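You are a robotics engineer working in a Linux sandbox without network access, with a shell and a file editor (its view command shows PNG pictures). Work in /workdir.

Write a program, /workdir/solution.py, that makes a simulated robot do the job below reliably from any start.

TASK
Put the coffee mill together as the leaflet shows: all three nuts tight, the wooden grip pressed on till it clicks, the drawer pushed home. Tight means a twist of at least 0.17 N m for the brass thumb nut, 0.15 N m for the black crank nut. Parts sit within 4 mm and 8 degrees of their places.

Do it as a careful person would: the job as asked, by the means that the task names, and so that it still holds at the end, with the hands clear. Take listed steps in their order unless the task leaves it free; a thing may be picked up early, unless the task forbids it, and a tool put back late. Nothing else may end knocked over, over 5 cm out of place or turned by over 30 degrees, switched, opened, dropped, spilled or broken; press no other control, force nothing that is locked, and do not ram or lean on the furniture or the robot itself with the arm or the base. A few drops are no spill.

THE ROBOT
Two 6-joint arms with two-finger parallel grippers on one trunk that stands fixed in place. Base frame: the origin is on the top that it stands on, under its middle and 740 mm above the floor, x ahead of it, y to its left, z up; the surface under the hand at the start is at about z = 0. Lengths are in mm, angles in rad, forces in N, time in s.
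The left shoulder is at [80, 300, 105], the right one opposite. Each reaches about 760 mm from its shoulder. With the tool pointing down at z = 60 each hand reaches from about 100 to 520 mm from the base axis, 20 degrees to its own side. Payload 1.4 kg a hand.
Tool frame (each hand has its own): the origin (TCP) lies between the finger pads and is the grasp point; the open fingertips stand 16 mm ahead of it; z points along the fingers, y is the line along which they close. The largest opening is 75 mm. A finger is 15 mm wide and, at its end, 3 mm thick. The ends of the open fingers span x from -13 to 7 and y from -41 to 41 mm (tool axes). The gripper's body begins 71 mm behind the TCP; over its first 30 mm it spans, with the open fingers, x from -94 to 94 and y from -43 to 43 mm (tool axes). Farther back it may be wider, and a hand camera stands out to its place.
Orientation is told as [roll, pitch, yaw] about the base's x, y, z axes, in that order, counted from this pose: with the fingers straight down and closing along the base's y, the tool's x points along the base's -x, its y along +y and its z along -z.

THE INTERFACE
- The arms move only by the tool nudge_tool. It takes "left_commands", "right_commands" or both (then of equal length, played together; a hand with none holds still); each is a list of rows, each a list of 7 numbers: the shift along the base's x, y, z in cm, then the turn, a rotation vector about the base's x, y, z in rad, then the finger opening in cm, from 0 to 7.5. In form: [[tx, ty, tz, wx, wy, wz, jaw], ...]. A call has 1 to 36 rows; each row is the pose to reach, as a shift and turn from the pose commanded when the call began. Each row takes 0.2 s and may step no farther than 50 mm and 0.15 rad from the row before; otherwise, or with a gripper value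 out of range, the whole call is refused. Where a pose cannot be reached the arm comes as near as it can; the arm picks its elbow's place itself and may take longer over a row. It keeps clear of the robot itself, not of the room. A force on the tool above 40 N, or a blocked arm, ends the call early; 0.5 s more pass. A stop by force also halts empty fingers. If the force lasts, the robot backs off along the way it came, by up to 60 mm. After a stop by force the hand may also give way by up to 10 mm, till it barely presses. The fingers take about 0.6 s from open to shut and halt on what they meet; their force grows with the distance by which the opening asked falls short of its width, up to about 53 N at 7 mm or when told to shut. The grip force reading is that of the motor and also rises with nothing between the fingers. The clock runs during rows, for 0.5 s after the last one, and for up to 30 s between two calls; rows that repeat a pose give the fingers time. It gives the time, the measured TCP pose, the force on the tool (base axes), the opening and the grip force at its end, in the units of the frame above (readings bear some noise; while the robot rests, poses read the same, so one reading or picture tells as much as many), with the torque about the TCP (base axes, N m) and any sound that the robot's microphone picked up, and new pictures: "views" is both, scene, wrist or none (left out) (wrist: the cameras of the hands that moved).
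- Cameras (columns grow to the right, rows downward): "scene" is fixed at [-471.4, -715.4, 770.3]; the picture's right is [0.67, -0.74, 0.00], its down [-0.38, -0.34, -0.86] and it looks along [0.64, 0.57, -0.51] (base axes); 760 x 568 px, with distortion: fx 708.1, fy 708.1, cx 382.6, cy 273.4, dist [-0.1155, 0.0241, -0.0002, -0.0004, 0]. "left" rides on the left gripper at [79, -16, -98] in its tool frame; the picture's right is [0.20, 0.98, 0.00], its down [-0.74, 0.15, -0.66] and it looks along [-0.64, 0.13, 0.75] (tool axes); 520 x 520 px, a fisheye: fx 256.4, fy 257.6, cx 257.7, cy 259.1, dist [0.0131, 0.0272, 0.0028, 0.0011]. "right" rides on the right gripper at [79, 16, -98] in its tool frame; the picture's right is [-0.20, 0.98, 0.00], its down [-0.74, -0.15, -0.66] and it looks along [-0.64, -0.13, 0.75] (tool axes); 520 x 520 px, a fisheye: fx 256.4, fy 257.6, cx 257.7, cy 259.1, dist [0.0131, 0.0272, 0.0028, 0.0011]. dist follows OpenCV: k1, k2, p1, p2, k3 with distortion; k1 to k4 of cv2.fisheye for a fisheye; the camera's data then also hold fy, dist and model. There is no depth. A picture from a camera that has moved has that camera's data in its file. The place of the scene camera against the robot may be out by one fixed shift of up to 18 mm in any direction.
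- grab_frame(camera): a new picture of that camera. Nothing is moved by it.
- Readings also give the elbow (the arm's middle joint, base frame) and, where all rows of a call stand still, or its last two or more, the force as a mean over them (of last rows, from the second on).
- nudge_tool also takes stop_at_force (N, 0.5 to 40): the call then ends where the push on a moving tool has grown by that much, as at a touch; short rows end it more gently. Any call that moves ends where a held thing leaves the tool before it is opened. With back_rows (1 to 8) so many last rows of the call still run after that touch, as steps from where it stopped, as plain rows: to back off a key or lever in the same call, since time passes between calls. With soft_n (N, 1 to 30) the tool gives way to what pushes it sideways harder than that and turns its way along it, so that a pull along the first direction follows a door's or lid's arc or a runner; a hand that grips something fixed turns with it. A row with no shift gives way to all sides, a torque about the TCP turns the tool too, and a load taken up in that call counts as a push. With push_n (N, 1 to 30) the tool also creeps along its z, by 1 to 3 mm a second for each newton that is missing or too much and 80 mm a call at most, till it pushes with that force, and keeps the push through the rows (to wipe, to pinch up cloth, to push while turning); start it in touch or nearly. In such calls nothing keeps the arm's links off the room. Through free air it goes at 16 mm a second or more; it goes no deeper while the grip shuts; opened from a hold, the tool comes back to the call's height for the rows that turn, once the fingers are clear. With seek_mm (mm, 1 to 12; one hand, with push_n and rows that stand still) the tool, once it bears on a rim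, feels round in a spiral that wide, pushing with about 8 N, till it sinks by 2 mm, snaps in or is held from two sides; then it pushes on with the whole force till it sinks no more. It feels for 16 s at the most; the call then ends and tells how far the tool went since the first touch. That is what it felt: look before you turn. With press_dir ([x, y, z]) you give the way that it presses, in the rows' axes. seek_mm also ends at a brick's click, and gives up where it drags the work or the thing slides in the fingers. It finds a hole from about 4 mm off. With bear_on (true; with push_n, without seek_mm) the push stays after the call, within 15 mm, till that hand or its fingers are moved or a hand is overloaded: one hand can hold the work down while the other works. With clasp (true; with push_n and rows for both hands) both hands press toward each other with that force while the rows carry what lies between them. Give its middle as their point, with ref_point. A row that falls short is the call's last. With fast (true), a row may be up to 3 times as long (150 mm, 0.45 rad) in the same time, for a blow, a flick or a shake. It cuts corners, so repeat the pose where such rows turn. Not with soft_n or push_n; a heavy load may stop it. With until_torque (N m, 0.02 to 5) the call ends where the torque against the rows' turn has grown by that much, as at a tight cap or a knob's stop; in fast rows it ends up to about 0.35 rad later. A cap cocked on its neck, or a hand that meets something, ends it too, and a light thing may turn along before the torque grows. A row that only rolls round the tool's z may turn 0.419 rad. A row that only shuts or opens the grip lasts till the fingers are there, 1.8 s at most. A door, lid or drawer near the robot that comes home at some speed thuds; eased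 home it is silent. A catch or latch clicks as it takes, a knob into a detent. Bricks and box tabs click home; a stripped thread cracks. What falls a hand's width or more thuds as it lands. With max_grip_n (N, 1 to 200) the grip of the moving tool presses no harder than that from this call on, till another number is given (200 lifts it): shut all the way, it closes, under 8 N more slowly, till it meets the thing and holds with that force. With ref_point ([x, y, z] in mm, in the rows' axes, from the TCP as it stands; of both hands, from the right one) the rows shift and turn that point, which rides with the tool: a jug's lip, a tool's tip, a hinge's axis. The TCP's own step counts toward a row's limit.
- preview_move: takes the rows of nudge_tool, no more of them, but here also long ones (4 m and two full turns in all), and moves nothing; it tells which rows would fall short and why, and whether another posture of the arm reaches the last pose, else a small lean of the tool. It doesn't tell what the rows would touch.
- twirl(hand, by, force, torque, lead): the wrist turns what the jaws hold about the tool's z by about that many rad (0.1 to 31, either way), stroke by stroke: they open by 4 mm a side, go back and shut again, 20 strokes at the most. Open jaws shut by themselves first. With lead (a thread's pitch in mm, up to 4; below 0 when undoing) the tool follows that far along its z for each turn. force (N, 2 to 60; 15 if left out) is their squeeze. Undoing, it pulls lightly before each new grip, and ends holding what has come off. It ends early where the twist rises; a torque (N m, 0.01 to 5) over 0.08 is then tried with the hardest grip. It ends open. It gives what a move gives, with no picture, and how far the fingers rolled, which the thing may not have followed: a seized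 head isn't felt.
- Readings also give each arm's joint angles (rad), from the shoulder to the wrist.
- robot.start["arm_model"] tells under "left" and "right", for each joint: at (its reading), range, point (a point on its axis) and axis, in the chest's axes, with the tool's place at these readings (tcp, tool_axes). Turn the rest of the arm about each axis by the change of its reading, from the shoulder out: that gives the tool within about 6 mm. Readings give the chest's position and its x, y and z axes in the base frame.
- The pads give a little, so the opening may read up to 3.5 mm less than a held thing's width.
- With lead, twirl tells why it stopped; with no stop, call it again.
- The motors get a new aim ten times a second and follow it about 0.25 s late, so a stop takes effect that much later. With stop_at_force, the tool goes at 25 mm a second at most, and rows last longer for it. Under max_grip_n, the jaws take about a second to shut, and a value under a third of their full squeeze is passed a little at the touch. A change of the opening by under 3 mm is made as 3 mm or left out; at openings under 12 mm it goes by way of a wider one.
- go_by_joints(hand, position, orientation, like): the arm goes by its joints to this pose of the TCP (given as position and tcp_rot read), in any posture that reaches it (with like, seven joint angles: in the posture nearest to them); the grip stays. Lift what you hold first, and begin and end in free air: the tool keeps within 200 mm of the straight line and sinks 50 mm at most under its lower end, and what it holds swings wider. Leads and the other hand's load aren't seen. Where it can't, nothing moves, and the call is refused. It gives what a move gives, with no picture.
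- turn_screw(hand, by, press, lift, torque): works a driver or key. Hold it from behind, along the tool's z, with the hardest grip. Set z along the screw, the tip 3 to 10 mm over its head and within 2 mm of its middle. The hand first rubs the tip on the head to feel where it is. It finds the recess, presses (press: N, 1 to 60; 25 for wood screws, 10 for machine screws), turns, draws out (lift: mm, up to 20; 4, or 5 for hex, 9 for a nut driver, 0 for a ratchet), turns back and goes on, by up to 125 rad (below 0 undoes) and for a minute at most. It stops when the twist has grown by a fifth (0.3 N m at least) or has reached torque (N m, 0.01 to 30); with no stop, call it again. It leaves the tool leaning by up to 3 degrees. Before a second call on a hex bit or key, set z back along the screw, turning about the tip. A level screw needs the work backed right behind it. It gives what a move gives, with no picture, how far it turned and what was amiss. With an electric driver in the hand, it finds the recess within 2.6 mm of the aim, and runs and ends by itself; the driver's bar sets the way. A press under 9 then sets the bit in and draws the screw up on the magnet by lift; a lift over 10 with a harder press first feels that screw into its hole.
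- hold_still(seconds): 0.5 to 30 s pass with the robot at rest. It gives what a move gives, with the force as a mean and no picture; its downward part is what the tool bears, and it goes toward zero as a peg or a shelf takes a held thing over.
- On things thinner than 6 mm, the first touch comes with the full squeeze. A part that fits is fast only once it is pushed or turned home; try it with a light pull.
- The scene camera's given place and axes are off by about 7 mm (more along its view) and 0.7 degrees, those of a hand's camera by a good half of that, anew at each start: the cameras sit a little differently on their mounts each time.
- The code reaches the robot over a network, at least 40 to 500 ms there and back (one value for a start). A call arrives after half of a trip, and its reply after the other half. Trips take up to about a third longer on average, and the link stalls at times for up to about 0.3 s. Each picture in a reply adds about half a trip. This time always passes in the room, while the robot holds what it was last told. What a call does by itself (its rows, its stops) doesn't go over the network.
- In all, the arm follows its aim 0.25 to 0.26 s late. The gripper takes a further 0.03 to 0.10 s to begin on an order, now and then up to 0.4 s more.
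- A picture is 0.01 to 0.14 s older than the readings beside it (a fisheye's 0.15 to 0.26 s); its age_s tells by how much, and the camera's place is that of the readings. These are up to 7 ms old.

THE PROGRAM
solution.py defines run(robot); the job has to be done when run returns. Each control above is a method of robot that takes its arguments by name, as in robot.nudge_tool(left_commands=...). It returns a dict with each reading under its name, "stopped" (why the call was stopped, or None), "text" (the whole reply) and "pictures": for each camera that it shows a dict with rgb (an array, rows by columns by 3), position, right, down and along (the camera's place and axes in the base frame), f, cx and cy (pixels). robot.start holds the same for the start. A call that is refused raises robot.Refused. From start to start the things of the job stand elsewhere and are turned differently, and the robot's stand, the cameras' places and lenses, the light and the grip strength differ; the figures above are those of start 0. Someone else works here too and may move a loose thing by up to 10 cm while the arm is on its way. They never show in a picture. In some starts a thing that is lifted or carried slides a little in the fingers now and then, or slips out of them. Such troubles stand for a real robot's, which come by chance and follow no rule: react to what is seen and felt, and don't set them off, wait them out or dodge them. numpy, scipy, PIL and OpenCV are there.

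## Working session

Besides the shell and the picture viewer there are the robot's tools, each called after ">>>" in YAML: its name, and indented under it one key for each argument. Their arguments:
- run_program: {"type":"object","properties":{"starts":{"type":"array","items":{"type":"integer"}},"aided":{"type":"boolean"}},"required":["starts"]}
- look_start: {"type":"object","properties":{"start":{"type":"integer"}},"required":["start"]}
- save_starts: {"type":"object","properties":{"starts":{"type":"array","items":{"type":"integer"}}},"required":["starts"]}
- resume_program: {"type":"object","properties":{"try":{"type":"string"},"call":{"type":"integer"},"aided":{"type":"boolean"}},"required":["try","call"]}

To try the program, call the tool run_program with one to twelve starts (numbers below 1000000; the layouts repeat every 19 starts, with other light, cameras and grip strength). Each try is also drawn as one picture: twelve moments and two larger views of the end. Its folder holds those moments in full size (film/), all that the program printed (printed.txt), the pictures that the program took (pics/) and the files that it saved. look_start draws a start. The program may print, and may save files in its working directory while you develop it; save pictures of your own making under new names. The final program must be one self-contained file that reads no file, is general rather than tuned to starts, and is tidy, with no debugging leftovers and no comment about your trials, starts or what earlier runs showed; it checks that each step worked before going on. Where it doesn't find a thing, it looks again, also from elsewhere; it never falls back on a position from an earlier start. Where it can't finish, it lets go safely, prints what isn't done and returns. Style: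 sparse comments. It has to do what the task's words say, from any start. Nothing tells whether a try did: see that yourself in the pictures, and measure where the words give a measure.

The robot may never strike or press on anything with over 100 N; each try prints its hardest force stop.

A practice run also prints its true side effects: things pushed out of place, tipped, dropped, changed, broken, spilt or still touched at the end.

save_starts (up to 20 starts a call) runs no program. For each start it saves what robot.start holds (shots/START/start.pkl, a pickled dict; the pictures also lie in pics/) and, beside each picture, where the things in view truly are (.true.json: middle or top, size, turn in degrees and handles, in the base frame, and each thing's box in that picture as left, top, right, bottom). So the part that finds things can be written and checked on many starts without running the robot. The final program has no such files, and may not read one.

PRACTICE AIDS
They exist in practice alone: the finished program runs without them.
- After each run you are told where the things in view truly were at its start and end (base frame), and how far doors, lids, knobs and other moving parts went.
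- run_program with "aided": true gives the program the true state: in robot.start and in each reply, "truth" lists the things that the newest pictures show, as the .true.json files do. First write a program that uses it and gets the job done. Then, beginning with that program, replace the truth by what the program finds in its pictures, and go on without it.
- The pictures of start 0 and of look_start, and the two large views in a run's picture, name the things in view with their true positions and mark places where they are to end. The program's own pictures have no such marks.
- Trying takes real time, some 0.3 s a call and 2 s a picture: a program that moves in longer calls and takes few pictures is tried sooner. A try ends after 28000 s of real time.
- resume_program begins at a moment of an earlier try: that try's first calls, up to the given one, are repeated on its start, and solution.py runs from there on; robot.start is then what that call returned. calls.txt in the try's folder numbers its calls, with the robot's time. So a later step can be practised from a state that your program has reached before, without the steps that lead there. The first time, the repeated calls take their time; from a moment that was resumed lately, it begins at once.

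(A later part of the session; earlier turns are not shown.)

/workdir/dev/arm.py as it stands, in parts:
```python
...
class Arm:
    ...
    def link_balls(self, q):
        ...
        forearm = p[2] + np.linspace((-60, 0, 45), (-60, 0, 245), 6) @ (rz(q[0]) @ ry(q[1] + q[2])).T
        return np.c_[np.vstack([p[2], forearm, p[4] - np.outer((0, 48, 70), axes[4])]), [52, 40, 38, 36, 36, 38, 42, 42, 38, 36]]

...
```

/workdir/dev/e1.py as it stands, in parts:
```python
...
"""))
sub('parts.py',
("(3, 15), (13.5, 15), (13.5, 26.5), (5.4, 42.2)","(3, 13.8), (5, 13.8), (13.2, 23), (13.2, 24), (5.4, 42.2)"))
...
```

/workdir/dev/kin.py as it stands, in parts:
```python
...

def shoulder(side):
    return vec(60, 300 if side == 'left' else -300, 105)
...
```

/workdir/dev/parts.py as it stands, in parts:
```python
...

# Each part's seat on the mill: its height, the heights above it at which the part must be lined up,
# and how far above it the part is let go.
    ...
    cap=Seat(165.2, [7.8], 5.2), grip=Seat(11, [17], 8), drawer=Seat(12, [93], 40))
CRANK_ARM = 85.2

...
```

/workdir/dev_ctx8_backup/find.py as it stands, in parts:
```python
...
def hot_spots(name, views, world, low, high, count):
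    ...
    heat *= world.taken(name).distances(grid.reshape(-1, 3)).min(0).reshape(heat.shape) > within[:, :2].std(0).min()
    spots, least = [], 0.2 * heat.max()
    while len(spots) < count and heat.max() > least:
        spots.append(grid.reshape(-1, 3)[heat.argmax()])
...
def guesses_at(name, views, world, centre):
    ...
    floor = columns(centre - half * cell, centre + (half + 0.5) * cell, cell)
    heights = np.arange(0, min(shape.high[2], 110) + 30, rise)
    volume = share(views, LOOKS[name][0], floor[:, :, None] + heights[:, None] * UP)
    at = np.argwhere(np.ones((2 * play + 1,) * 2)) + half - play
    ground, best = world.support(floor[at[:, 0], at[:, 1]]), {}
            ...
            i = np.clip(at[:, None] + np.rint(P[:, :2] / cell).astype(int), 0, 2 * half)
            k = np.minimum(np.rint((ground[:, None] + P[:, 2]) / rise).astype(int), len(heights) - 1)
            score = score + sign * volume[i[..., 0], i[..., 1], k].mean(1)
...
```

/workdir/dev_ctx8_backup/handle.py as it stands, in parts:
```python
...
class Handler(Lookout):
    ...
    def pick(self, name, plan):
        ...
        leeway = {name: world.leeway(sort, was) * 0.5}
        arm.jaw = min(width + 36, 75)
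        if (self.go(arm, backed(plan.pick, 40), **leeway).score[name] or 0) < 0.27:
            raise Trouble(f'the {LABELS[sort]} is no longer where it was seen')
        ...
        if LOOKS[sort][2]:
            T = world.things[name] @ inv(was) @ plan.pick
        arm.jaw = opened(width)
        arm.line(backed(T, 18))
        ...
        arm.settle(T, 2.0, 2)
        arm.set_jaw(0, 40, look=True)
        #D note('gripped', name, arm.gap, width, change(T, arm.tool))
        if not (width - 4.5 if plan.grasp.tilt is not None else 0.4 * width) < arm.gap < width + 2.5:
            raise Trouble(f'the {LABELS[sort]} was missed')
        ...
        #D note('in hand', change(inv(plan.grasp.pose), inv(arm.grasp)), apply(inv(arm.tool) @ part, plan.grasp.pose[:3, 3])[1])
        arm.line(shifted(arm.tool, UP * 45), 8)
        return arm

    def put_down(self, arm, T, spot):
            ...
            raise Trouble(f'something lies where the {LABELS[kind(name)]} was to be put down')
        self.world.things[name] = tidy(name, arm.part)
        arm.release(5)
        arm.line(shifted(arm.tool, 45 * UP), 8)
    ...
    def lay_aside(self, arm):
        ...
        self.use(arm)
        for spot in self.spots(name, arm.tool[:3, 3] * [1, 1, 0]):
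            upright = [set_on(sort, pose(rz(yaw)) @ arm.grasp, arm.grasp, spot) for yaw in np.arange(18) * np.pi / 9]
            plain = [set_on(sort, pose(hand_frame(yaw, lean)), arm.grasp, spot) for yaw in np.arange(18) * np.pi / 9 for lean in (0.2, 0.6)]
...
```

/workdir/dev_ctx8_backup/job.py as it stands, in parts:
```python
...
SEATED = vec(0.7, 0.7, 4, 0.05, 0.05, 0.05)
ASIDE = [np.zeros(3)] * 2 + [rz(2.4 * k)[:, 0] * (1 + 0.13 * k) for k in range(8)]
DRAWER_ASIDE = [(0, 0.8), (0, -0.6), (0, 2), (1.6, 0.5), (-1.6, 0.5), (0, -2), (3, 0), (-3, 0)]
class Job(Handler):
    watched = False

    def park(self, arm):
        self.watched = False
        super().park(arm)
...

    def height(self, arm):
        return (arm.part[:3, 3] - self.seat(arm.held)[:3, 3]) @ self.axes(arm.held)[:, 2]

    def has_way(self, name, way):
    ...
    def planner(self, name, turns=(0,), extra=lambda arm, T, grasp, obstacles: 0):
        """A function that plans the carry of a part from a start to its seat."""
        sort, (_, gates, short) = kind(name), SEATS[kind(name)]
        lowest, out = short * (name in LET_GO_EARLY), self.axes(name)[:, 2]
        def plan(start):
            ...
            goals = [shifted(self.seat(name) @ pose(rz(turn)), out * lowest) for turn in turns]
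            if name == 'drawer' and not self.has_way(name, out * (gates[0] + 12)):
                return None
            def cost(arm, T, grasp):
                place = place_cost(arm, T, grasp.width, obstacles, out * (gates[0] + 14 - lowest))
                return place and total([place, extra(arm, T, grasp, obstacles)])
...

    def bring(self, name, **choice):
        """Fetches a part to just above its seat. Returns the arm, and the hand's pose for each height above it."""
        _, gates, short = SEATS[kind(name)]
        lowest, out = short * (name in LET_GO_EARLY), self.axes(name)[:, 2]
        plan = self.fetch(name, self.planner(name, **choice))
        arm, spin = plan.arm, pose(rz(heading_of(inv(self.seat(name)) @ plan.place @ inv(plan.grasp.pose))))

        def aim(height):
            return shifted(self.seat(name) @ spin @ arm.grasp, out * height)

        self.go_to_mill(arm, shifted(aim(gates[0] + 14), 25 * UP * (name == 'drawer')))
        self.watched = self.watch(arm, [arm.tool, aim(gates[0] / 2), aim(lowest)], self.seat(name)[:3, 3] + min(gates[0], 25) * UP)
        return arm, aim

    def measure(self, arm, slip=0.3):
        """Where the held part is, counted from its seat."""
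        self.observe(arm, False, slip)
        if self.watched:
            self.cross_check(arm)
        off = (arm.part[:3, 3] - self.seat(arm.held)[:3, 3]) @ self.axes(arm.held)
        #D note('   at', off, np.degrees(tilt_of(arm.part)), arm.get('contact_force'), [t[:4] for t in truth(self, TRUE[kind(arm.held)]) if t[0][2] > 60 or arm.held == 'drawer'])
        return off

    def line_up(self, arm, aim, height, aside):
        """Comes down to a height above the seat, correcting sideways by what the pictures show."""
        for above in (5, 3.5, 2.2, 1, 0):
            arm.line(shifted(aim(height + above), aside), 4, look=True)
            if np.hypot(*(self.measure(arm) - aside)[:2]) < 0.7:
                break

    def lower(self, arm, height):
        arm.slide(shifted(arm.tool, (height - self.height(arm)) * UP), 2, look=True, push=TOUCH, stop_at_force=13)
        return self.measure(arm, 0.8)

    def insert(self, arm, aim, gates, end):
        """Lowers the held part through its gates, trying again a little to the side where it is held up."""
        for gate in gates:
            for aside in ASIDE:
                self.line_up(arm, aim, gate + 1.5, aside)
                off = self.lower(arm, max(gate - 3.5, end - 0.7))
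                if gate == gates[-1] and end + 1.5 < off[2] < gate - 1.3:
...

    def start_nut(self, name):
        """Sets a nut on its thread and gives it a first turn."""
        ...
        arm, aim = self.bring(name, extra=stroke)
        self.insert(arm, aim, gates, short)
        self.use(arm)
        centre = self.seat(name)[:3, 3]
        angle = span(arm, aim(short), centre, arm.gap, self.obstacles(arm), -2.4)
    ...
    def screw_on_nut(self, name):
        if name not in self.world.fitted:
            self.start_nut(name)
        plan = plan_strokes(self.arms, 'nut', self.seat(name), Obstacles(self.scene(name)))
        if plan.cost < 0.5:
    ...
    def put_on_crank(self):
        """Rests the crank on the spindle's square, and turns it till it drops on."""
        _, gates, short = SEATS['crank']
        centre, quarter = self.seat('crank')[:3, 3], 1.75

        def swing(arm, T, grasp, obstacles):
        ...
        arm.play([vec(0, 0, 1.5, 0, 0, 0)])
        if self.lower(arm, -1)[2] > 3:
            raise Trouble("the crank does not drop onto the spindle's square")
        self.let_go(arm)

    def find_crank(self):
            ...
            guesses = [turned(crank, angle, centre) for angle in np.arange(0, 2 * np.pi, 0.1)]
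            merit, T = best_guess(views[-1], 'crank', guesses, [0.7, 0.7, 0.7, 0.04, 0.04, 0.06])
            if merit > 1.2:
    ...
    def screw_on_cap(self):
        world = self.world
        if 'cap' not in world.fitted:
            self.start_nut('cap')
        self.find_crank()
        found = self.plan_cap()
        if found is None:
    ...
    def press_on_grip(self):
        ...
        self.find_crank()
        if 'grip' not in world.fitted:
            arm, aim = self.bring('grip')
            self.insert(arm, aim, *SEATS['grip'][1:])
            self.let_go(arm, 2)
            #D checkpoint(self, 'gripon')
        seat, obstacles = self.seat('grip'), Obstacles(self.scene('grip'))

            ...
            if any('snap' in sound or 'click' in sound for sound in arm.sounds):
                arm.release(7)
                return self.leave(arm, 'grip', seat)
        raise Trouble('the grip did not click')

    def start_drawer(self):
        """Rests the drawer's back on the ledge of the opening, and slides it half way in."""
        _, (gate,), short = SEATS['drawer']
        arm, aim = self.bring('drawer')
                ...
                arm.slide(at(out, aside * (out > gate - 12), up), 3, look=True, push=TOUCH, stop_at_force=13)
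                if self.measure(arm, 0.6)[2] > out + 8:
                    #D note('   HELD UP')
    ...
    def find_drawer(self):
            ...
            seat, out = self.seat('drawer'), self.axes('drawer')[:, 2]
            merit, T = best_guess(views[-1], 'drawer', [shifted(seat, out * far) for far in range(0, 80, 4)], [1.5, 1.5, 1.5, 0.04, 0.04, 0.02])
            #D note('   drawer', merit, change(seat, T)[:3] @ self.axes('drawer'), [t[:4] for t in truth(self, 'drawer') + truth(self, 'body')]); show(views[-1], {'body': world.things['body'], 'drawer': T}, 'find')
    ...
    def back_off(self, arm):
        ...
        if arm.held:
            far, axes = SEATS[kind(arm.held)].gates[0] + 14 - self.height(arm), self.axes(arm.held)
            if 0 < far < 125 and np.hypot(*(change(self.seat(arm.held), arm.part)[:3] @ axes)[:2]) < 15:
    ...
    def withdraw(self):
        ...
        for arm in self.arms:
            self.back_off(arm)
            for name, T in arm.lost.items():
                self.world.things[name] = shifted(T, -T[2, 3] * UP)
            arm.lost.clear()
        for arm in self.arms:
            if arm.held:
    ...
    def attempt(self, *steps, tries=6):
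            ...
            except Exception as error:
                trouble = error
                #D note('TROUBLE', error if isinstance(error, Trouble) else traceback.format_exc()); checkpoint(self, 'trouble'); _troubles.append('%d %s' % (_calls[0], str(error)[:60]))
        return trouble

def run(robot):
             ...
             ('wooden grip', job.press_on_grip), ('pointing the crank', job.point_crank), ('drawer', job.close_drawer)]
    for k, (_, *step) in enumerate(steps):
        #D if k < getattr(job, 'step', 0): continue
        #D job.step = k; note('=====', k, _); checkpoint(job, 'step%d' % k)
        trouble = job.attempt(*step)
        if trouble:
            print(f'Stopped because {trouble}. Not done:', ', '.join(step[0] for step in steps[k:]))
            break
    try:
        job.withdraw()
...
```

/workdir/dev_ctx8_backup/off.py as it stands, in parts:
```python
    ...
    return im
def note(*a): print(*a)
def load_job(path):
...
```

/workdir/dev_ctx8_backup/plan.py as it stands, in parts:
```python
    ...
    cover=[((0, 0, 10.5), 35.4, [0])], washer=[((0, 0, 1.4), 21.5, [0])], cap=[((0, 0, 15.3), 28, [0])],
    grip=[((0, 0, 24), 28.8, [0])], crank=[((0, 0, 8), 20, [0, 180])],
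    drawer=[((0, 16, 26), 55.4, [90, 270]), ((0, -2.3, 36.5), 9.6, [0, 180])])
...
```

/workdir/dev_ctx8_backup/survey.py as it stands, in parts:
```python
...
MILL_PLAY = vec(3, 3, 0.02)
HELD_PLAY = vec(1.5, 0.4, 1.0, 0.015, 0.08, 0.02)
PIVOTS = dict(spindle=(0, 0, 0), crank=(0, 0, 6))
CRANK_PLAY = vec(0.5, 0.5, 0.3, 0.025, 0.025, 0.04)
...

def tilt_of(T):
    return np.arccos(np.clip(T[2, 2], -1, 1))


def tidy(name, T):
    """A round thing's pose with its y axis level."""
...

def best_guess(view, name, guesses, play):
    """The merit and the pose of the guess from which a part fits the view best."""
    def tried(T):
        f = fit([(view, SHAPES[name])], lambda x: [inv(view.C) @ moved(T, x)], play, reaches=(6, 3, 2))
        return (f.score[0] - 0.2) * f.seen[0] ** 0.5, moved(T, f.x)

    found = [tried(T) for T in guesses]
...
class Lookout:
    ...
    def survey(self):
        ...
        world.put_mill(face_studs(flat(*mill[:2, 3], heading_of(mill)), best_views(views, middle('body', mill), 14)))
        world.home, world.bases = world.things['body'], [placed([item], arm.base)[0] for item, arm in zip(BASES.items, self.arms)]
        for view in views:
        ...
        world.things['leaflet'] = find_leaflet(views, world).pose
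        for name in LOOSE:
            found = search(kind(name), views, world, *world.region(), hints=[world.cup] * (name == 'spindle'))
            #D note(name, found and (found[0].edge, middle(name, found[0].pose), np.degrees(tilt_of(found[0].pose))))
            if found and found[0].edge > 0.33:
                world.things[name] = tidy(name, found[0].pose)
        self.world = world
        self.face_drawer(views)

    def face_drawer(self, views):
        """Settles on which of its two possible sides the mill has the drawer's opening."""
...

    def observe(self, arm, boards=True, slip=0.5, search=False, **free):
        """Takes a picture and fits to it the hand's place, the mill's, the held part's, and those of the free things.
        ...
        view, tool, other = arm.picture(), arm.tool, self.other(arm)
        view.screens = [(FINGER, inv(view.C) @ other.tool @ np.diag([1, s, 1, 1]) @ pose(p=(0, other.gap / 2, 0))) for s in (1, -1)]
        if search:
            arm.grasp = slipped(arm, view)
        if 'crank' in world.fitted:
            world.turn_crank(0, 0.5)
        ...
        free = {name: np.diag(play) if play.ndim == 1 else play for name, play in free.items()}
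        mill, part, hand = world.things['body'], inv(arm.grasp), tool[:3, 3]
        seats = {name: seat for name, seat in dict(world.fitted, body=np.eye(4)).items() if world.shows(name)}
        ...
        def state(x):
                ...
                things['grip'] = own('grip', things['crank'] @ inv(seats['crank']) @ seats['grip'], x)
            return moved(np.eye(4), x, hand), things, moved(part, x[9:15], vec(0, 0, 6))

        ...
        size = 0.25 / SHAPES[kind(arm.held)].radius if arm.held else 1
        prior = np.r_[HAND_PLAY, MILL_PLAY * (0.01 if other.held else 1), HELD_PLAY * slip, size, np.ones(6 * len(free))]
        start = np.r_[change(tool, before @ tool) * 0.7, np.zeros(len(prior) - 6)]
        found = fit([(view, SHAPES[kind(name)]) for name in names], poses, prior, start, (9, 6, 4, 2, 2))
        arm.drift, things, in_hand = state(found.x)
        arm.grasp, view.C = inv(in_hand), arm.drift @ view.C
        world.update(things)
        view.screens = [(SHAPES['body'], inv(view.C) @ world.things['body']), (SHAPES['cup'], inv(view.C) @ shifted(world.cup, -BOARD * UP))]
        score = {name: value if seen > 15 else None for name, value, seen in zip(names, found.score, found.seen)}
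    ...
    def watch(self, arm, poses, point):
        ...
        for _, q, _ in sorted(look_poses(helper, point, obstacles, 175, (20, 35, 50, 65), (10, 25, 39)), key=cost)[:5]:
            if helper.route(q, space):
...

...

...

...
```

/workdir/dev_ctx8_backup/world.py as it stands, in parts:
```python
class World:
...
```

View /tmp/a.png

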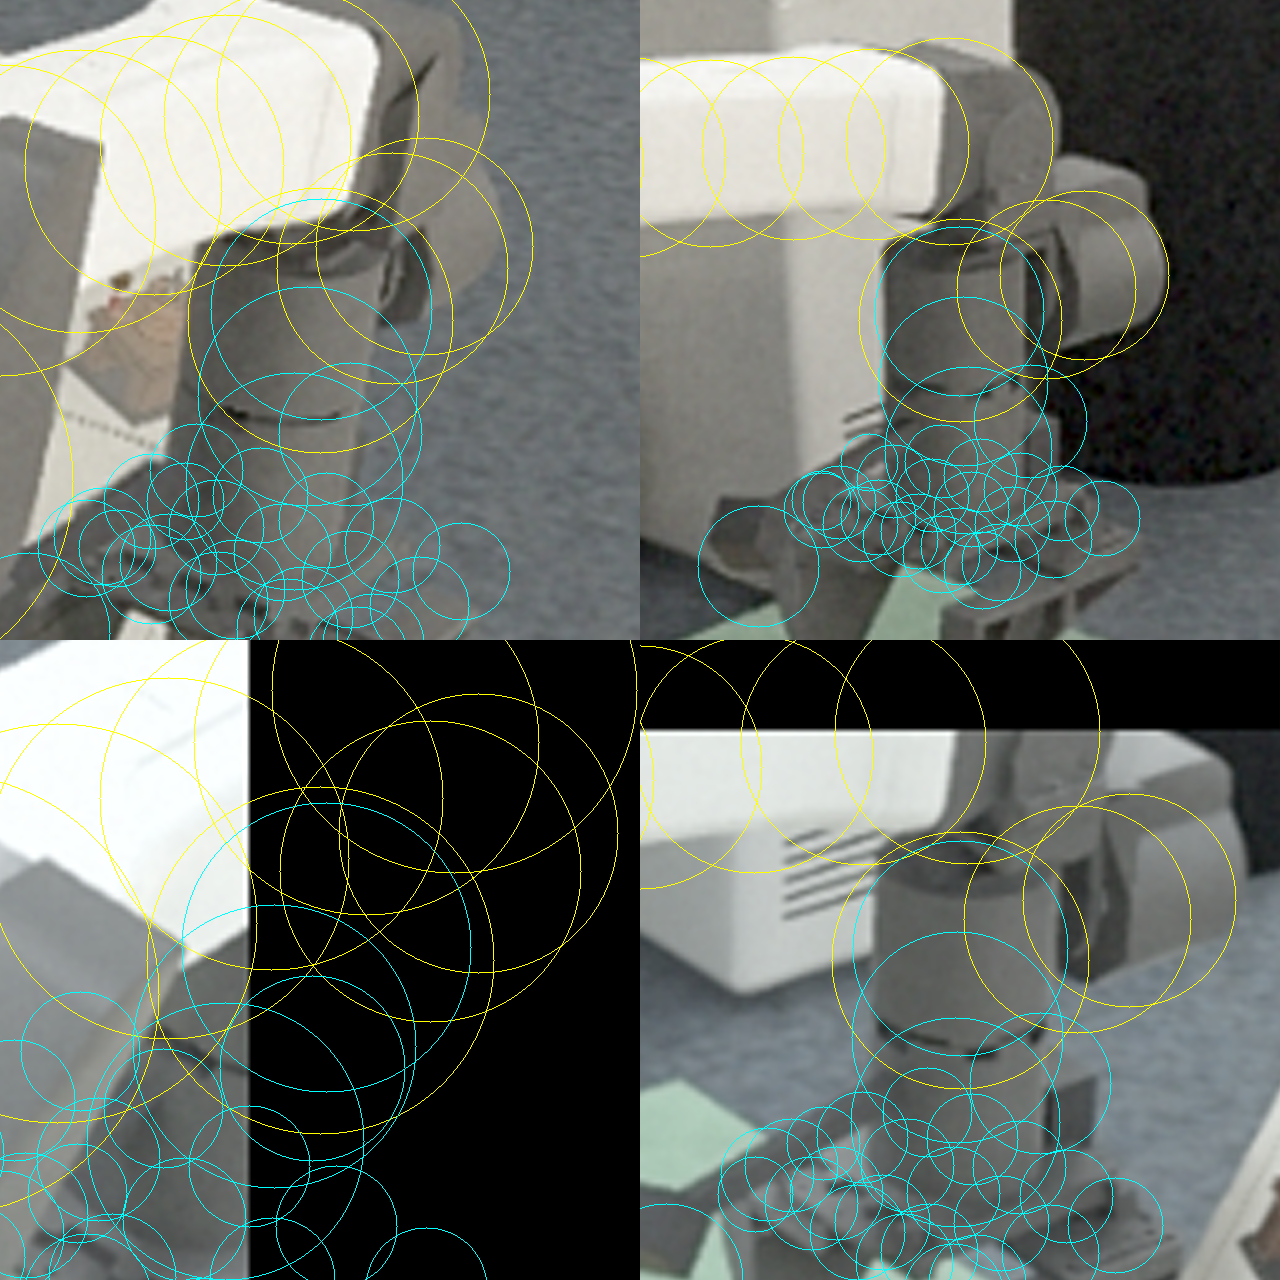

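```bash
cd /workdir/dev; cat ed.py; cat > e2.py <<'E'
from ed import *
sub('arm.py',("[52, 40, 38, 36, 36, 38, 42, 42, 38, 36]","[52, 40, 38, 36, 36, 38, 42, 42, 41, 39]"))
sub('survey.py',
("HELD_PLAY = vec(1.5, 0.4, 1.0, 0.015, 0.08, 0.02)\n","HELD_PLAY = vec(0.7, 0.3, 0.5, 0.012, 0.012, 0.015)\nSLIP_PLAY = vec(1.5, 0.4, 1.0, 0.015, 0.08, 0.02)\nPADS = vec(0, 0, 6)\n"),
("""def best_guess(view, name, guesses, play):
    \"\"\"The merit and the pose of the guess from which a part fits the view best.\"\"\"
    def tried(T):
        f = fit([(view, SHAPES[name])], lambda x: [inv(view.C) @ moved(T, x)], play, reaches=(6, 3, 2))
        return (f.score[0] - 0.2) * f.seen[0] ** 0.5, moved(T, f.x)
""","""def best_guess(views, name, guesses, play):
    \"\"\"The merit and the pose of the guess from which a part fits the views best.\"\"\"
    def tried(T):
        f = fit([(view, SHAPES[name]) for view in views], lambda x: [inv(view.C) @ moved(T, x) for view in views], play, reaches=(6, 3, 2))
        return (f.score - 0.2) @ f.seen ** 0.5, moved(T, f.x)
"""),
("""        for name in LOOSE:
            found = search(kind(name), views, world, *world.region(), hints=[world.cup] * (name == 'spindle'))
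            #D note(name, found and (found[0].edge, middle(name, found[0].pose), np.degrees(tilt_of(found[0].pose))))
            if found and found[0].edge > 0.33:
                world.things[name] = tidy(name, found[0].pose)
""","""        for least in (0.33, 0.2):
            for name in (name for name in LOOSE if name not in world.things):
                found = search(kind(name), views, world, *world.region(), world.holders(name))
                #D note(name, found and (found[0].edge, middle(name, found[0].pose), np.degrees(tilt_of(found[0].pose))))
                if found and found[0].edge > least:
                    world.set_down(name, found[0].pose)
"""),
("def observe(self, arm, boards=True, slip=0.5, search=False, **free):","def observe(self, arm, boards=True, search=False, **free):"),
("""            arm.grasp = slipped(arm, view)
""","""            arm.anchor = slipped(arm, view)
"""),
("inv(arm.grasp), tool[:3, 3]","inv(arm.anchor), tool[:3, 3]"),
("moved(part, x[9:15], vec(0, 0, 6))","moved(part, x[9:15], PADS)"),
("HELD_PLAY * slip, size","HELD_PLAY, size"),
("""        found = fit([(view, SHAPES[kind(name)]) for name in names], poses, prior, start, (9, 6, 4, 2, 2))
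""","""        items, body = [(view, SHAPES[kind(name)]) for name in names], names.index('body')
        found = fit(items, poses, prior, start, (9, 6, 4, 2, 2))
        if found.score[body] < 0.4 and found.seen[body] > 100 and not boards:
            starts = [np.r_[view.C[:3, :3] @ rz(a)[:, 0] * 8, start[3:]] for a in np.arange(7) * 2 * np.pi / 7]
            others = [fit(items, poses, prior * np.r_[2, 2, 2, np.ones(len(prior) - 3)], x, (9, 6, 4, 2, 2)) for x in starts]
            #D note('   restart', found.score[body], np.array([f.score[body] for f in others]))
            found = max([found, *others], key=lambda f: f.score[body] + 0.05 * (f is found))
"""),
("""        view.screens = [(SHAPES['body'], inv(view.C) @ world.things['body']), (SHAPES['cup'], inv(view.C) @ shifted(world.cup, -BOARD * UP))]
""","""        view.screens = [(SHAPES[name], inv(view.C) @ things[name]) for name in ('body', 'hopper') if name in seats]
        view.screens.append((SHAPES['cup'], inv(view.C) @ shifted(world.cup, -BOARD * UP)))
"""),
("""            if helper.route(q, space):
                helper.travel(q, space, look=True)
                #D note('watch', helper.side, apply(helper.tool, helper.mount[:3, 3]) - point, own)
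                return True
        return False
""","""            if helper.route(q, space):
                try:
                    helper.travel(q, space, look=True)
                except Trouble:
                    break
                #D note('watch', helper.side, apply(helper.tool, helper.mount[:3, 3]) - point, own)
                return True
        self.park(helper)
        return False
"""),
("""        score = self.observe(self.other(arm), False, **{name: play}).score[name]
        part = self.world.things.pop(name)
        if (score or 0) > 0.22:
            arm.grasp = inv(part) @ arm.tool
""","""        view, score = self.observe(self.other(arm), False, **{name: play})
        del self.world.things[name]
        view.screens += finger_screens(arm, view)

        def tried(T):
            f = fit([(view, shape)], lambda x: [inv(view.C) @ moved(T, play @ x, apply(T, shape.middle))], np.ones(6), reaches=(6, 3, 2))
            T = moved(T, play @ f.x, apply(T, shape.middle))
            return f.score[0] * (f.seen[0] > 20) - 0.012 * apart(T, part)[0], T

        best, T = max((tried(shifted(part, ray * by)) for by in (0, -3, 3, -6, 6)), key=lambda f: f[0])
        #D note('   cross', score['body'], best, change(part, T)[:3] @ axes)
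        if best > 0.3 and (score['body'] or 0) > 0.33:
            arm.grasp = arm.anchor = inv(T) @ arm.tool
"""),
("""        name, part, across = arm.held, arm.part, arm.tool[:3, 1]
""","""        name, shape, part, across = arm.held, SHAPES[kind(arm.held)], arm.part, arm.tool[:3, 1]
"""),
("""        view.screens = [(FINGER, inv(view.C) @ other.tool @ np.diag([1, s, 1, 1]) @ pose(p=(0, other.gap / 2, 0))) for s in (1, -1)]
""","""        view.screens = finger_screens(other, view)
"""),
("[2.5, 0.3, 0.4, 0.006, 0.03, 0.006]","[2.5, 0.4, 0.5, 0.006, 0.015, 0.006]"))
cut('survey.py',"def tidy(name, T):","def best_guess",'''def finger_screens(arm, view):
    return [(FINGER, inv(view.C) @ arm.tool @ np.diag([1, s, 1, 1]) @ pose(p=(0, arm.gap / 2, 0))) for s in (1, -1)]


def slipped(arm, view):
    """The hold that the hand took, or another one if a slide in the fingers fits the picture clearly better."""
    shape, down, part = SHAPES[kind(arm.held)], -arm.tool[2, :3], inv(arm.anchor)

    def tried(T, play):
        f = fit([(view, shape)], lambda x: [inv(arm.mount) @ moved(T, x, PADS)], play, reaches=(5, 3, 2))
        return f.score[0], inv(moved(T, f.x, PADS))

    turns = np.array([0, -1, 1, -2, 2]) * min(5 / shape.radius, 0.22)
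    starts = [moved(part, np.r_[slide * down, 0, turn, 0], PADS) for slide in (0, 4, -4, 8, 13) for turn in turns]
    score, grasp = max((tried(T, SLIP_PLAY) for T in starts), key=lambda f: f[0])
    #D note('slipped', tried(part, HELD_PLAY)[0], score, change(part, inv(grasp)))
    return grasp if score > max(tried(part, HELD_PLAY)[0] + 0.09, 0.33) else arm.anchor


''')
cut('survey.py',"def tilt_of(T):","def finger_screens","")
s=open('survey.py').read(); i=s.index("    def locate(self, name):")
open('survey.py','w').write(s[:i]+'''    def look_for(self, name, T, views):
        """Looks closely for a loose thing near T, then round about. Returns whether it is there."""
        centre, world = middle(name, T), self.world
        for reach, least in ((45, 0.37), (130, 0.36), (130, 0.34)):
            views.append(self.look_at(self.nearest(centre), centre, views).view)
            found = search(kind(name), views, world.without(name), centre - reach, centre + reach, [T], 5)
            #D note('locate', name, [(round(f.edge, 2), round(f.merit, 1), int(np.degrees(tilt_of(f.pose)))) for f in found[:4]])
            #D found and show(views[-1], {name: found[0].pose}, 'locate')
            if found and found[0].edge > least:
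                world.set_down(name, found[0].pose)
                return True
        return False

    def locate(self, name):
        """Looks for a loose thing where it was, then all over the table."""
        world, views = self.world, []
        if name in world.perched or name in world.things and self.look_for(name, world.things[name], views):
            return world.things[name]
        for arm in self.arms:
            views += map(arm.prepare, self.sweep(arm))
        tried = []
        for found in search(kind(name), views, world.without(name), *world.region(), world.holders(name)):
            if len(tried) < 3 and all(apart(found.pose, T)[0] > 60 for T in tried):
                tried.append(found.pose)
                if self.look_for(name, found.pose, []):
                    return world.things[name]
        raise Trouble(f'the {LABELS[kind(name)]} was not found')
''')
sub('kin.py',("def shoulder(side):","def tilt_of(T):\n    return np.arccos(np.clip(T[2, 2], -1, 1))\n\n\ndef shoulder(side):"))
sub('world.py',
("""        self.things = {}
        self.fitted = {}
""","""        self.things, self.fitted, self.perched = {}, {}, set()
"""),
("""    def without(self, name):
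""","""    def holders(self, name):
        return dict(spindle=[self.cup], washer=[self.boards[0] @ pose(p=(85, 0, 16))]).get(name, [])

    def without(self, name):
"""),
("""        return np.where((np.abs(apply(inv(self.boards[0]), P)[..., :2] - [85, 0]) < [5, 12]).all(-1), 16, height)
""","""        if 'body' in self.things:
            height[(np.abs(apply(inv(self.things['body']), P)[..., :2]) < 62).all(-1)] = TOP
        return np.where((np.abs(apply(inv(self.boards[0]), P)[..., :2] - [85, 0]) < [5, 12]).all(-1), 16, height)
"""),
("""        if name == 'crank' or np.ptp(under) > 0 and name not in ('body', 'leaflet', 'washer'):
""","""        if name == 'crank' or T[2, 3] > TOP + 3 or np.ptp(under) > 0 and name not in ('body', 'leaflet', 'washer'):
"""),
("""    def put_mill(self, T):
""","""    def grounded(self, name, T):
        \"\"\"T, lifted out of the ground if it is sunk in a little.\"\"\"
        corners = apply(T, SHAPES[kind(name)].corners)
        sunk = self.support(corners) - corners[:, 2]
        return shifted(T, UP * sunk[sunk < 3.5].max(initial=0))

    def set_down(self, name, T):
        \"\"\"Notes where a loose thing lies; a round one gets its y axis level.\"\"\"
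        if not LOOKS[kind(name)][2]:
            T = pose(rz(np.arctan2(T[1, 2], T[0, 2])) @ ry(tilt_of(T)), T[:3, 3])
        self.things[name] = self.grounded(name, T)

    def put_mill(self, T):
"""))
sub('find.py',
("""    heights = np.arange(0, min(shape.high[2], 110) + 30, rise)
    volume = share(views, LOOKS[name][0], floor[:, :, None] + heights[:, None] * UP)
""","""    base = TOP * (world.support(centre) == TOP)
    heights = np.arange(0, min(shape.high[2], 110) + 30, rise)
    volume = share(views, LOOKS[name][0], floor[:, :, None] + (base + heights[:, None]) * UP)
"""),
("k = np.minimum(np.rint((ground[:, None] + P[:, 2]) / rise).astype(int), len(heights) - 1)","k = np.clip(np.rint((ground[:, None] - base + P[:, 2]) / rise).astype(int), 0, len(heights) - 1)"))
sub('handle.py',
("        self.world.things[name] = tidy(name, arm.part)\n","        self.world.set_down(name, arm.part)\n"),
("""            T = world.things[name] @ inv(was) @ plan.pick
        arm.jaw""","""            T = world.grounded(name, world.things[name]) @ inv(was) @ plan.pick
        T = shifted(T, 0.7 * UP)
        arm.jaw"""),
("        arm.jaw = min(width + 36, 75)\n","        world.perched.discard(name)\n        arm.jaw = min(width + 36, 75)\n"),
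("arm.set_jaw(0, 40, look=True)","arm.set_jaw(0, 60, look=True)"),
("else 0.4 * width)","else 2)"),
("""        arm.line(shifted(arm.tool, UP * 45), 8)
        return arm
""","""        arm.line(shifted(arm.tool, UP * max(45, self.way_out(arm))), 8)
        return arm

    def way_out(self, arm):
        \"\"\"How far the held part has to rise to be off the spindle or a stud.\"\"\"
        sort, (x, y, z) = kind(arm.held), apply(inv(self.world.things['body']), arm.part[:3, 3])
        on_axis = sort in ('spindle', 'hopper', 'bush', 'cover', 'crank') and np.hypot(x, y) < 15
        return SEATS[sort].height + SEATS[sort].way + 14 - z if on_axis else 0
"""),
("""        for spot in self.spots(name, arm.tool[:3, 3] * [1, 1, 0]):
            upright""","""        for spot in (spot + drop * UP for drop in (0, 3, 7) for spot in self.spots(name, arm.tool[:3, 3] * [1, 1, 0])):
            upright"""))
sub('plan.py',("crank=[((0, 0, 8), 20, [0, 180])]","crank=[((0, 0, 8), 20, [0, 180]), ((0, 0, 10), 20, [0, 180])]"))
cut('parts.py',"# Each part's seat on the mill","CRANK_ARM",'''# Each part's seat on the mill: its height; and above that, where the part is clear of the mill,
# where it has to be lined up, and where it is let go.
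Seat = namedtuple('Seat', 'height way gates short')
SEATS = dict(
    ring=Seat(83.9, 4, [4], 0), spindle=Seat(62, 38, [9], 0), hopper=Seat(83.5, 89, [44, 12], 0), nut=Seat(88.7, 8, [8.3], 5.8),
    bush=Seat(125.8, 47, [47, 25, 9.5], 3), cover=Seat(135.6, 37, [6.5], 0), crank=Seat(150.3, 22, [22], 10),
    washer=Seat(162.5, 10, [10], 4.5), cap=Seat(165.2, 8, [7.8], 5.2), grip=Seat(11, 17, [17], 8), drawer=Seat(12, 93, [93], 40))
''')
E
python e2.py; grep -n "tidy(" *.py | grep -v "^e[0-9]\|^t[0-9]"
```

```text
def sub(f,*pairs):
    s=open(f).read()
    for a,b in pairs:
        assert s.count(a)==1,(f,a,s.count(a))
        s=s.replace(a,b)
    open(f,'w').write(s)
def cut(f,a,b,new):
    s=open(f).read(); assert s.count(a)==1,(f,a,s.count(a)); i=s.index(a); j=s.index(b,i+1) if b else len(s)
    open(f,'w').write(s[:i]+new+s[j:])
```

```bash
cd /workdir/dev; cat > e3.py <<'E'
from ed import *
sub('world.py',("        if 'body' in self.things:\n","        if self.home is not None:\n"),
("        other.things = {n: T for n, T in self.things.items() if n != name}\n","        other.things, other.home = {n: T for n, T in self.things.items() if n != name}, self.home\n"))
sub('survey.py',
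("        world.home, world.bases = world.things['body'], [placed","        world.bases = [placed"),
("""        self.world = world
        self.face_drawer(views)
""","""        self.world = world
        self.face_drawer(views)
        world.home = world.things['body']
"""))
sub('find.py',("    spots, least = [], 0.2 * heat.max()\n","    heat *= (grid[..., 2] < TOP) | ('walnut' not in LOOKS[name][0])\n    spots, least = [], 0.2 * heat.max()\n"))
sub('job.py',
("ASIDE = [np.zeros(3)] * 2 + [rz(2.4 * k)[:, 0] * (1 + 0.13 * k) for k in range(8)]","ASIDE = [np.zeros(3)] * 2 + [rz(2.4 * k)[:, 0] * (0.8 + 0.13 * k) for k in range(12)]"),
("    watched = False\n\n","    watched = False\n    clicked = False\n\n"),
("sort, (_, gates, short) = kind(name), SEATS[kind(name)]","sort, (_, way, _, short) = kind(name), SEATS[kind(name)]"),
("out * (gates[0] + 12)","out * (way + 12)"),
("out * (gates[0] + 14 - lowest)","out * (way + 14 - lowest)"),
("""        _, gates, short = SEATS[kind(name)]

        def stroke""","""        short = SEATS[kind(name)].short

        def stroke"""),
("""        self.insert(arm, aim, gates, short)
        self.use(arm)
        centre""","""        self.insert(arm, aim)
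        self.use(arm)
        centre"""),
("""        if name not in self.world.fitted:
            self.start_nut(name)
""","""        if not self.is_on(name, 3):
            self.start_nut(name)
"""),
("""        _, gates, short = SEATS['crank']
        centre, quarter = self.seat('crank')[:3, 3], 1.75
""","""        if self.is_on('crank'):
            return
        centre, quarter = self.seat('crank')[:3, 3], 1.75
"""),
("""        self.insert(arm, aim, gates, short)
        self.use(arm).swing""","""        self.insert(arm, aim)
        self.use(arm).swing"""),
("""        if self.lower(arm, -1)[2] > 3:
            raise Trouble("the crank does not drop onto the spindle's square")
""","""        self.sink(arm, 10, -0.7)
        if self.measure(arm)[2] > 5:
            raise Trouble("the crank does not drop onto the spindle's square")
"""),
("best_guess(views[-1], 'crank', guesses","best_guess(views[-1:], 'crank', guesses"),
("best_guess(views[-1], 'drawer', [","best_guess(views[-1:], 'drawer', ["),
("""        if 'cap' not in world.fitted:
""","""        if not self.is_on('cap', 2.5):
"""),
("""        if 'grip' not in world.fitted:
            arm, aim = self.bring('grip')
            self.insert(arm, aim, *SEATS['grip'][1:])
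            self.let_go(arm, 2)
            #D checkpoint(self, 'gripon')
""","""        if not self.is_on('grip', 1):
            self.clicked = False
            arm, aim = self.bring('grip')
            self.insert(arm, aim)
            self.let_go(arm, 2)
            #D checkpoint(self, 'gripon')
        if self.clicked:
            return
"""),
("""        world = self.world
        self.find_crank()
        if not self.is_on('grip', 1):""","""        self.find_crank()
        if not self.is_on('grip', 1):"""),
("""                arm.release(7)
                return self.leave(arm, 'grip', seat)
""","""                self.clicked = True
                arm.release(7)
                return self.leave(arm, 'grip', seat)
"""),
("_, (gate,), short = SEATS['drawer']","_, gate, _, short = SEATS['drawer']"),
("if self.measure(arm, 0.6)[2] > out + 8:","if self.measure(arm)[2] > out + 8:"),
("""                self.measure(arm)
                back =""","""                self.measure(arm, check=out == 6)
                back ="""),
("far, axes = SEATS[kind(arm.held)].gates[0] + 14","far, axes = SEATS[kind(arm.held)].way + 14"),
("""            self.back_off(arm)
            for name""","""            try:
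                self.back_off(arm)
            except Trouble:
                pass
            for name"""),
("""                self.world.things[name] = shifted(T, -T[2, 3] * UP)
""","""                self.world.things[name] = shifted(T, (self.world.support(T[:3, 3]) - T[2, 3]) * UP)
"""))
cut('job.py',"    def bring(self","    def start_nut",'''    def bring(self, name, **choice):
        """Fetches a part to just above its seat. Returns the arm, and the hand's pose for each height above it."""
        _, way, _, short = SEATS[kind(name)]
        lowest, out = short * (name in LET_GO_EARLY), self.axes(name)[:, 2]
        plan = self.fetch(name, self.planner(name, **choice))
        arm, spin = plan.arm, pose(rz(heading_of(inv(self.seat(name)) @ plan.place @ inv(plan.grasp.pose))))

        def aim(height):
            level = pose(arm.anchor[:3, :3], arm.anchor[:3, :3] @ arm.grasp[:3, :3].T @ arm.grasp[:3, 3])
            return shifted(self.seat(name) @ spin @ (arm.grasp if LOOKS[kind(name)][2] else level), out * height)

        self.go_to_mill(arm, shifted(aim(way + 14), 25 * UP * (name == 'drawer')))
        self.watched = self.watch(arm, [arm.tool, aim(way / 2), aim(lowest)], self.seat(name)[:3, 3] + min(way, 25) * UP)
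        return arm, aim

    def offset(self, arm):
        """Where the held part is, counted from its seat."""
        return (arm.part[:3, 3] - self.seat(arm.held)[:3, 3]) @ self.axes(arm.held)

    def measure(self, arm, search=False, check=False):
        anchor = arm.anchor
        self.observe(arm, False, search)
        if self.watched and (check or arm.anchor is not anchor):
            self.cross_check(arm)
        #D note('   at', self.offset(arm), np.degrees(tilt_of(arm.part)), arm.get('contact_force'), [t[:4] for t in truth(self, TRUE[kind(arm.held)]) if t[0][2] > 60 or arm.held == 'drawer'])
        return self.offset(arm)

    def sink(self, arm, gate, floor):
        """Lowers the held part for as long as it follows, in short steps near the gate."""
        height = self.height(arm)
        while height > floor + 1:
            step = min(height - floor, 3 if height > gate - 4.5 else 12)
            stop = arm.slide(shifted(arm.tool, -step * UP), 2, push=TOUCH, stop_at_force=13)
            before, height = height, self.height(arm)
            #D note('   sink', before, height, stop and 'STOP')
            if stop or before - height < 0.42 * step:
                break

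    def insert(self, arm, aim):
        """Lowers the held part through its gates, trying again a little to the side where it is held up."""
        sort, misses, checked = kind(arm.held), 0, False
        _, _, gates, end = SEATS[sort]
        thread = sort in ('nut', 'cap')
        off = self.offset(arm)

        def is_through(gate):
            return off[2] < gate - max(min(3.2, (gate - end) / 2) - 0.2 * misses * (not thread), 1.1)

        while misses < len(ASIDE):
            gate = next((gate for gate in gates if not is_through(gate)), gates[-1])
            if is_through(gate) and np.hypot(*off[:2]) < 3.5:
                return
            last = gate == gates[-1]
            aside = ASIDE[misses] + (0 if last else self.world.things['spindle'][:3, 2] * (gate + 66) * [1, 1, 0])
            if off[2] > gate + 11 or not checked:
                arm.slide(shifted(aim(gate + 5), aside), 4, look=True, push=TOUCH, stop_at_force=13)
                off, checked = self.measure(arm, check=not checked), True
                if off[2] > gate + 11:
                    arm.line(shifted(arm.tool, 4 * UP), 4, look=True)
                    off, misses = self.measure(arm, True), misses + 1
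                    continue
            high = max(off[2], gate + 3)
            via = [shifted(arm.tool, (high - off[2]) * UP), shifted(aim(high), aside), shifted(aim(gate + 2), aside)]
            arm.slide(shifted(aim(gate - 2.5), aside), 2, via, push=TOUCH, stop_at_force=13)
            #D note('   peck', gate, self.offset(arm), arm.reply['stopped'] and 'STOP')
            if self.height(arm) < gate - 0.5:
                self.sink(arm, gate, end - 0.7 if last else gate - 4.8)
            off = self.offset(arm)
            if last or not is_through(gate):
                off = self.measure(arm, not is_through(gate), thread or misses % 3 == 2)
                misses += not is_through(gate) or last and np.hypot(*off[:2]) >= 3.5
                #D is_through(gate) or note('   HELD UP')
        raise Trouble(f'the {LABELS[sort]} does not go down')

    def mark(self, name, T, height=0.0):
        """Notes that a part sits at a height above its seat, turned like T."""
        seat = self.seat(name)
        self.world.mark_fitted(name, shifted(seat @ pose(rz(heading_of(inv(seat) @ T))), self.axes(name)[:, 2] * height))

    def let_go(self, arm, height=0.0):
        name, T = arm.held, arm.part
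        arm.release(4)
        self.leave(arm, name, T, height)

    def leave(self, arm, name, T, height=0.0):
        """Lifts the open hand off a part, and checks that the part sits at that height."""
        self.mark(name, T, height)
        arm.line(shifted(arm.tool, UP * 30), 7, look=True)
        if not self.is_on(name, height, self.observe(arm, False, **self.play(name))):
            raise Trouble(f'the {LABELS[kind(name)]} does not sit in its place')

    def is_on(self, name, height=0.0, sight=None):
        """Whether a part that was let go on its seat is seen there, from one side or another. If not, it counts as loose."""
        world, views, near = self.world, [], self.nearest(self.seat(name)[:3, 3])
        if name not in world.fitted:
            return False
        for arm in (near, near, self.other(near)):
            sight = sight or self.look_at(arm, middle(name, world.things[name]), views, **self.play(name))
            T = world.things[name]
            off = change(self.seat(name), T)[:3] @ self.axes(name) - height * UP
            #D note('check', name, sight.score[name], off, np.degrees(tilt_of(T)), [t[:4] for t in truth(self, TRUE[kind(name)]) if t[0][2] > 60 or name == 'drawer'])
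            self.mark(name, T, height)
            if (sight.score[name] or 0) > 0.28 and np.hypot(*off[:2]) < 3 and abs(off[2]) < 3.5 and tilt_of(T) < 0.13:
                return True
            views.append(sight.view)
            sight = None
        del world.fitted[name]
        guesses = [shifted(world.things[name], (up - height) * UP) for up in range(0, SEATS[kind(name)].way + 3, 3)]
        merit, T = best_guess(views, kind(name), guesses, [1.5, 1.5, 1.5, 0.06, 0.06, 0.06])
        if merit > 5:
            world.things[name] = T
            world.perched.add(name)
        return False

    def find_spindle(self):
        """Looks from two sides how the spindle leans."""
        self.mark('spindle', self.world.things['spindle'])
        seat, views = self.world.things['spindle'], []
        for _ in range(2):
            views.append(self.look_at(self.nearest(seat[:3, 3]), apply(seat, (0, 0, 80)), views).view)
        leans = (0.045,) if 'hopper' in self.world.fitted else (0.05, 0.1)
        guesses = [seat] + [seat @ pose(rot(rz(way * np.pi / 5)[:, 0] * lean)) for lean in leans for way in range(10)]
        self.world.mark_fitted('spindle', best_guess(views, 'spindle', guesses, [0.4, 0.4, 0.5, 0.02, 0.02, 0.3])[1])
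        #D note('spindle top', self.world.things['spindle'][:2, 2] * 110, [t[:4] for t in truth(self, 'burr spindle') + truth(self, 'mill body')]); show(views[-1], {'spindle': self.world.things['spindle']}, 'find')

    def put_on(self, name):
        if not self.is_on(name):
            if name in ('hopper', 'bush'):
                self.find_spindle()
            arm, aim = self.bring(name)
            self.insert(arm, aim)
            if name == 'bush':
                self.mark('spindle', self.world.things['spindle'])
            self.let_go(arm)

''')
sub('job.py',("""        return (arm.part[:3, 3] - self.seat(arm.held)[:3, 3]) @ self.axes(arm.held)[:, 2]
""","""        return self.offset(arm)[2]
"""))
s=open('job.py').read()
a=s.index("    def offset(self, arm):"); b=s.index("    def measure(self")
blk=s[a:b]; s=s[:a]+s[b:]; s=s.replace("    def height(self, arm):",blk+"    def height(self, arm):")
open('job.py','w').write(s)
sub('parts.py',("hopper=Seat(83.5, 89, [44, 12], 0)","hopper=Seat(83.5, 89, [44, 23, 12], 0)"))
sub('job.py',("""    for k, (_, *step) in enumerate(steps):
""","""    for k, (label, *step) in enumerate(steps):
"""),("note('=====', k, _)","note('=====', k, label)"),
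("""        if trouble:
            print(f'Stopped because {trouble}. Not done:', ', '.join(step[0] for step in steps[k:]))
            break
""","""        if trouble and k < len(steps) - 3:
            print(f'Stopped because {trouble}. Not done:', ', '.join(step[0] for step in steps[k:]))
            break
        if trouble:
            print(f'Not done, because {trouble}:', label)
"""))
E
python e3.py; cat t14.py; grep -n "tidy\|gates\|\.sits\|self.lower" t22.py t14.py t23.py job.py handle.py survey.py
```

```text
from t2 import *
def make_worlds(Ls):
    for L in Ls:
        arms,views,tr,B,objs=calibrated(L); w=World(B); w.things['leaflet']=find_leaflet(views,w).pose
        b=objs[0][1]; k=np.round(wrap(np.radians(tr['body'][0]['yaw'])-heading_of(b))/np.pi*2); w.things['body']=b@pose(rz(k*np.pi/2)); sh=b[:2,3]-tr['body'][0]['centre'][:2]
        for view in views: view.screens=[(SHAPES['body'],inv(view.C)@w.things['body'])]
        for name in LOOSE:
            f=search(kind(name),views,w,*w.region(),hints=[w.cup]*(name=='spindle'))
            if f and f[0].edge>.33: w.things[name]=tidy(name,f[0].pose)
            else: print(L,'MISSING',name)
            if name in w.things and kind(name) in tr:
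                d=min(np.hypot(*(middle(name,w.things[name])[:2]-sh-t['centre'][:2])) for t in tr[kind(name)])
                if d>8: print(L,name,'off',d)
        pickle.dump((B,w.things,[(a.theta,a.mount) for a in arms]),open(f'w/{L}.pkl','wb')); print(L,sh,flush=True)
def mill_world(L,upto):
    B,things,cal=pickle.load(open(f'w/{L}.pkl','rb'))
    job=load_job('../runs/025_start3/state_0467_washerdone.pkl'); w=job.world=World(B); w.things=things; w.home=things['body']
    for a,(th,m) in zip(job.arms,cal):
        a.theta,a.mount,a.drift=th,m,np.eye(4); T=forward(a.side,parked(a.side))
        job.readings[a.side+'_position']=T[:3,3]; job.readings[a.side+'_tcp_rot']=Rotation.from_matrix(T[:3,:3]@DOWN).as_euler('xyz')
    w.bases=[placed([item], arm.base)[0] for item, arm in zip(BASES.items, job.arms)]
    for n in upto: w.mark_fitted(n,job.seat(n))
    return job
ORDER='ring spindle hopper nut1 nut2 bush cover crank washer cap grip drawer'.split()
if __name__=='__main__': make_worlds(map(int,sys.argv[1:]))
t22.py:10:        if not LOOKS[kind(name)][2]: part=pose(tidy(name,part)[:3,:3]@ry(np.radians(rest-t)),part[:3,3])
t14.py:9:            if f and f[0].edge>.33: w.things[name]=tidy(name,f[0].pose)
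job.py:102:        """Lowers the held part through its gates, trying again a little to the side where it is held up."""
job.py:104:        _, _, gates, end = SEATS[sort]
job.py:112:            gate = next((gate for gate in gates if not is_through(gate)), gates[-1])
job.py:115:            last = gate == gates[-1]
```

```bash
cd /workdir/dev; cat > e4.py <<'E'
from ed import *
sub('job.py',
("""        self.watched = self.watch(arm, [arm.tool, aim(way / 2), aim(lowest)], self.seat(name)[:3, 3] + min(way, 25) * UP)
""","""        self.watched = self.watch(arm, [arm.tool, aim(way / 2), aim(lowest)], self.seat(name)[:3, 3] + UP * (25 if name == 'drawer' else way + 6))
        if self.watched:
            self.cross_check(arm)
"""),
("sort, misses, checked = kind(arm.held), 0, False","sort, misses = kind(arm.held), 0"),
("if off[2] > gate + 11 or not checked:","if off[2] > gate + 11:"),
("off, checked = self.measure(arm, check=not checked), True","off = self.measure(arm)"),
("self.measure(arm, check=out == 6)","self.measure(arm, check=out == 4.5)"),
("""                trouble = error
""","""                trouble = error
                #D if not isinstance(error, Trouble) or len(_troubles) > 6: raise
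"""))
sub('off.py',("def note(*a)","""def tidy(name,T):
    return T if LOOKS[kind(name)][2] else pose(rz(np.arctan2(T[1, 2], T[0, 2])) @ ry(tilt_of(T)), T[:3, 3])
def note(*a)"""))
E
python e4.py; ls ../runs/039_start24/pics | head -4; ls ../runs/039_start24/pics | wc -l; head -3 ../runs/039_start24/calls.txt; (./dry > /tmp/dry.txt 2>&1 &)
```

```text
000_left.json
000_left.png
000_right.json
000_right.png
1538
1 1.3 s nudge_tool
2 2.6 s nudge_tool
3 5.2 s nudge_tool
```

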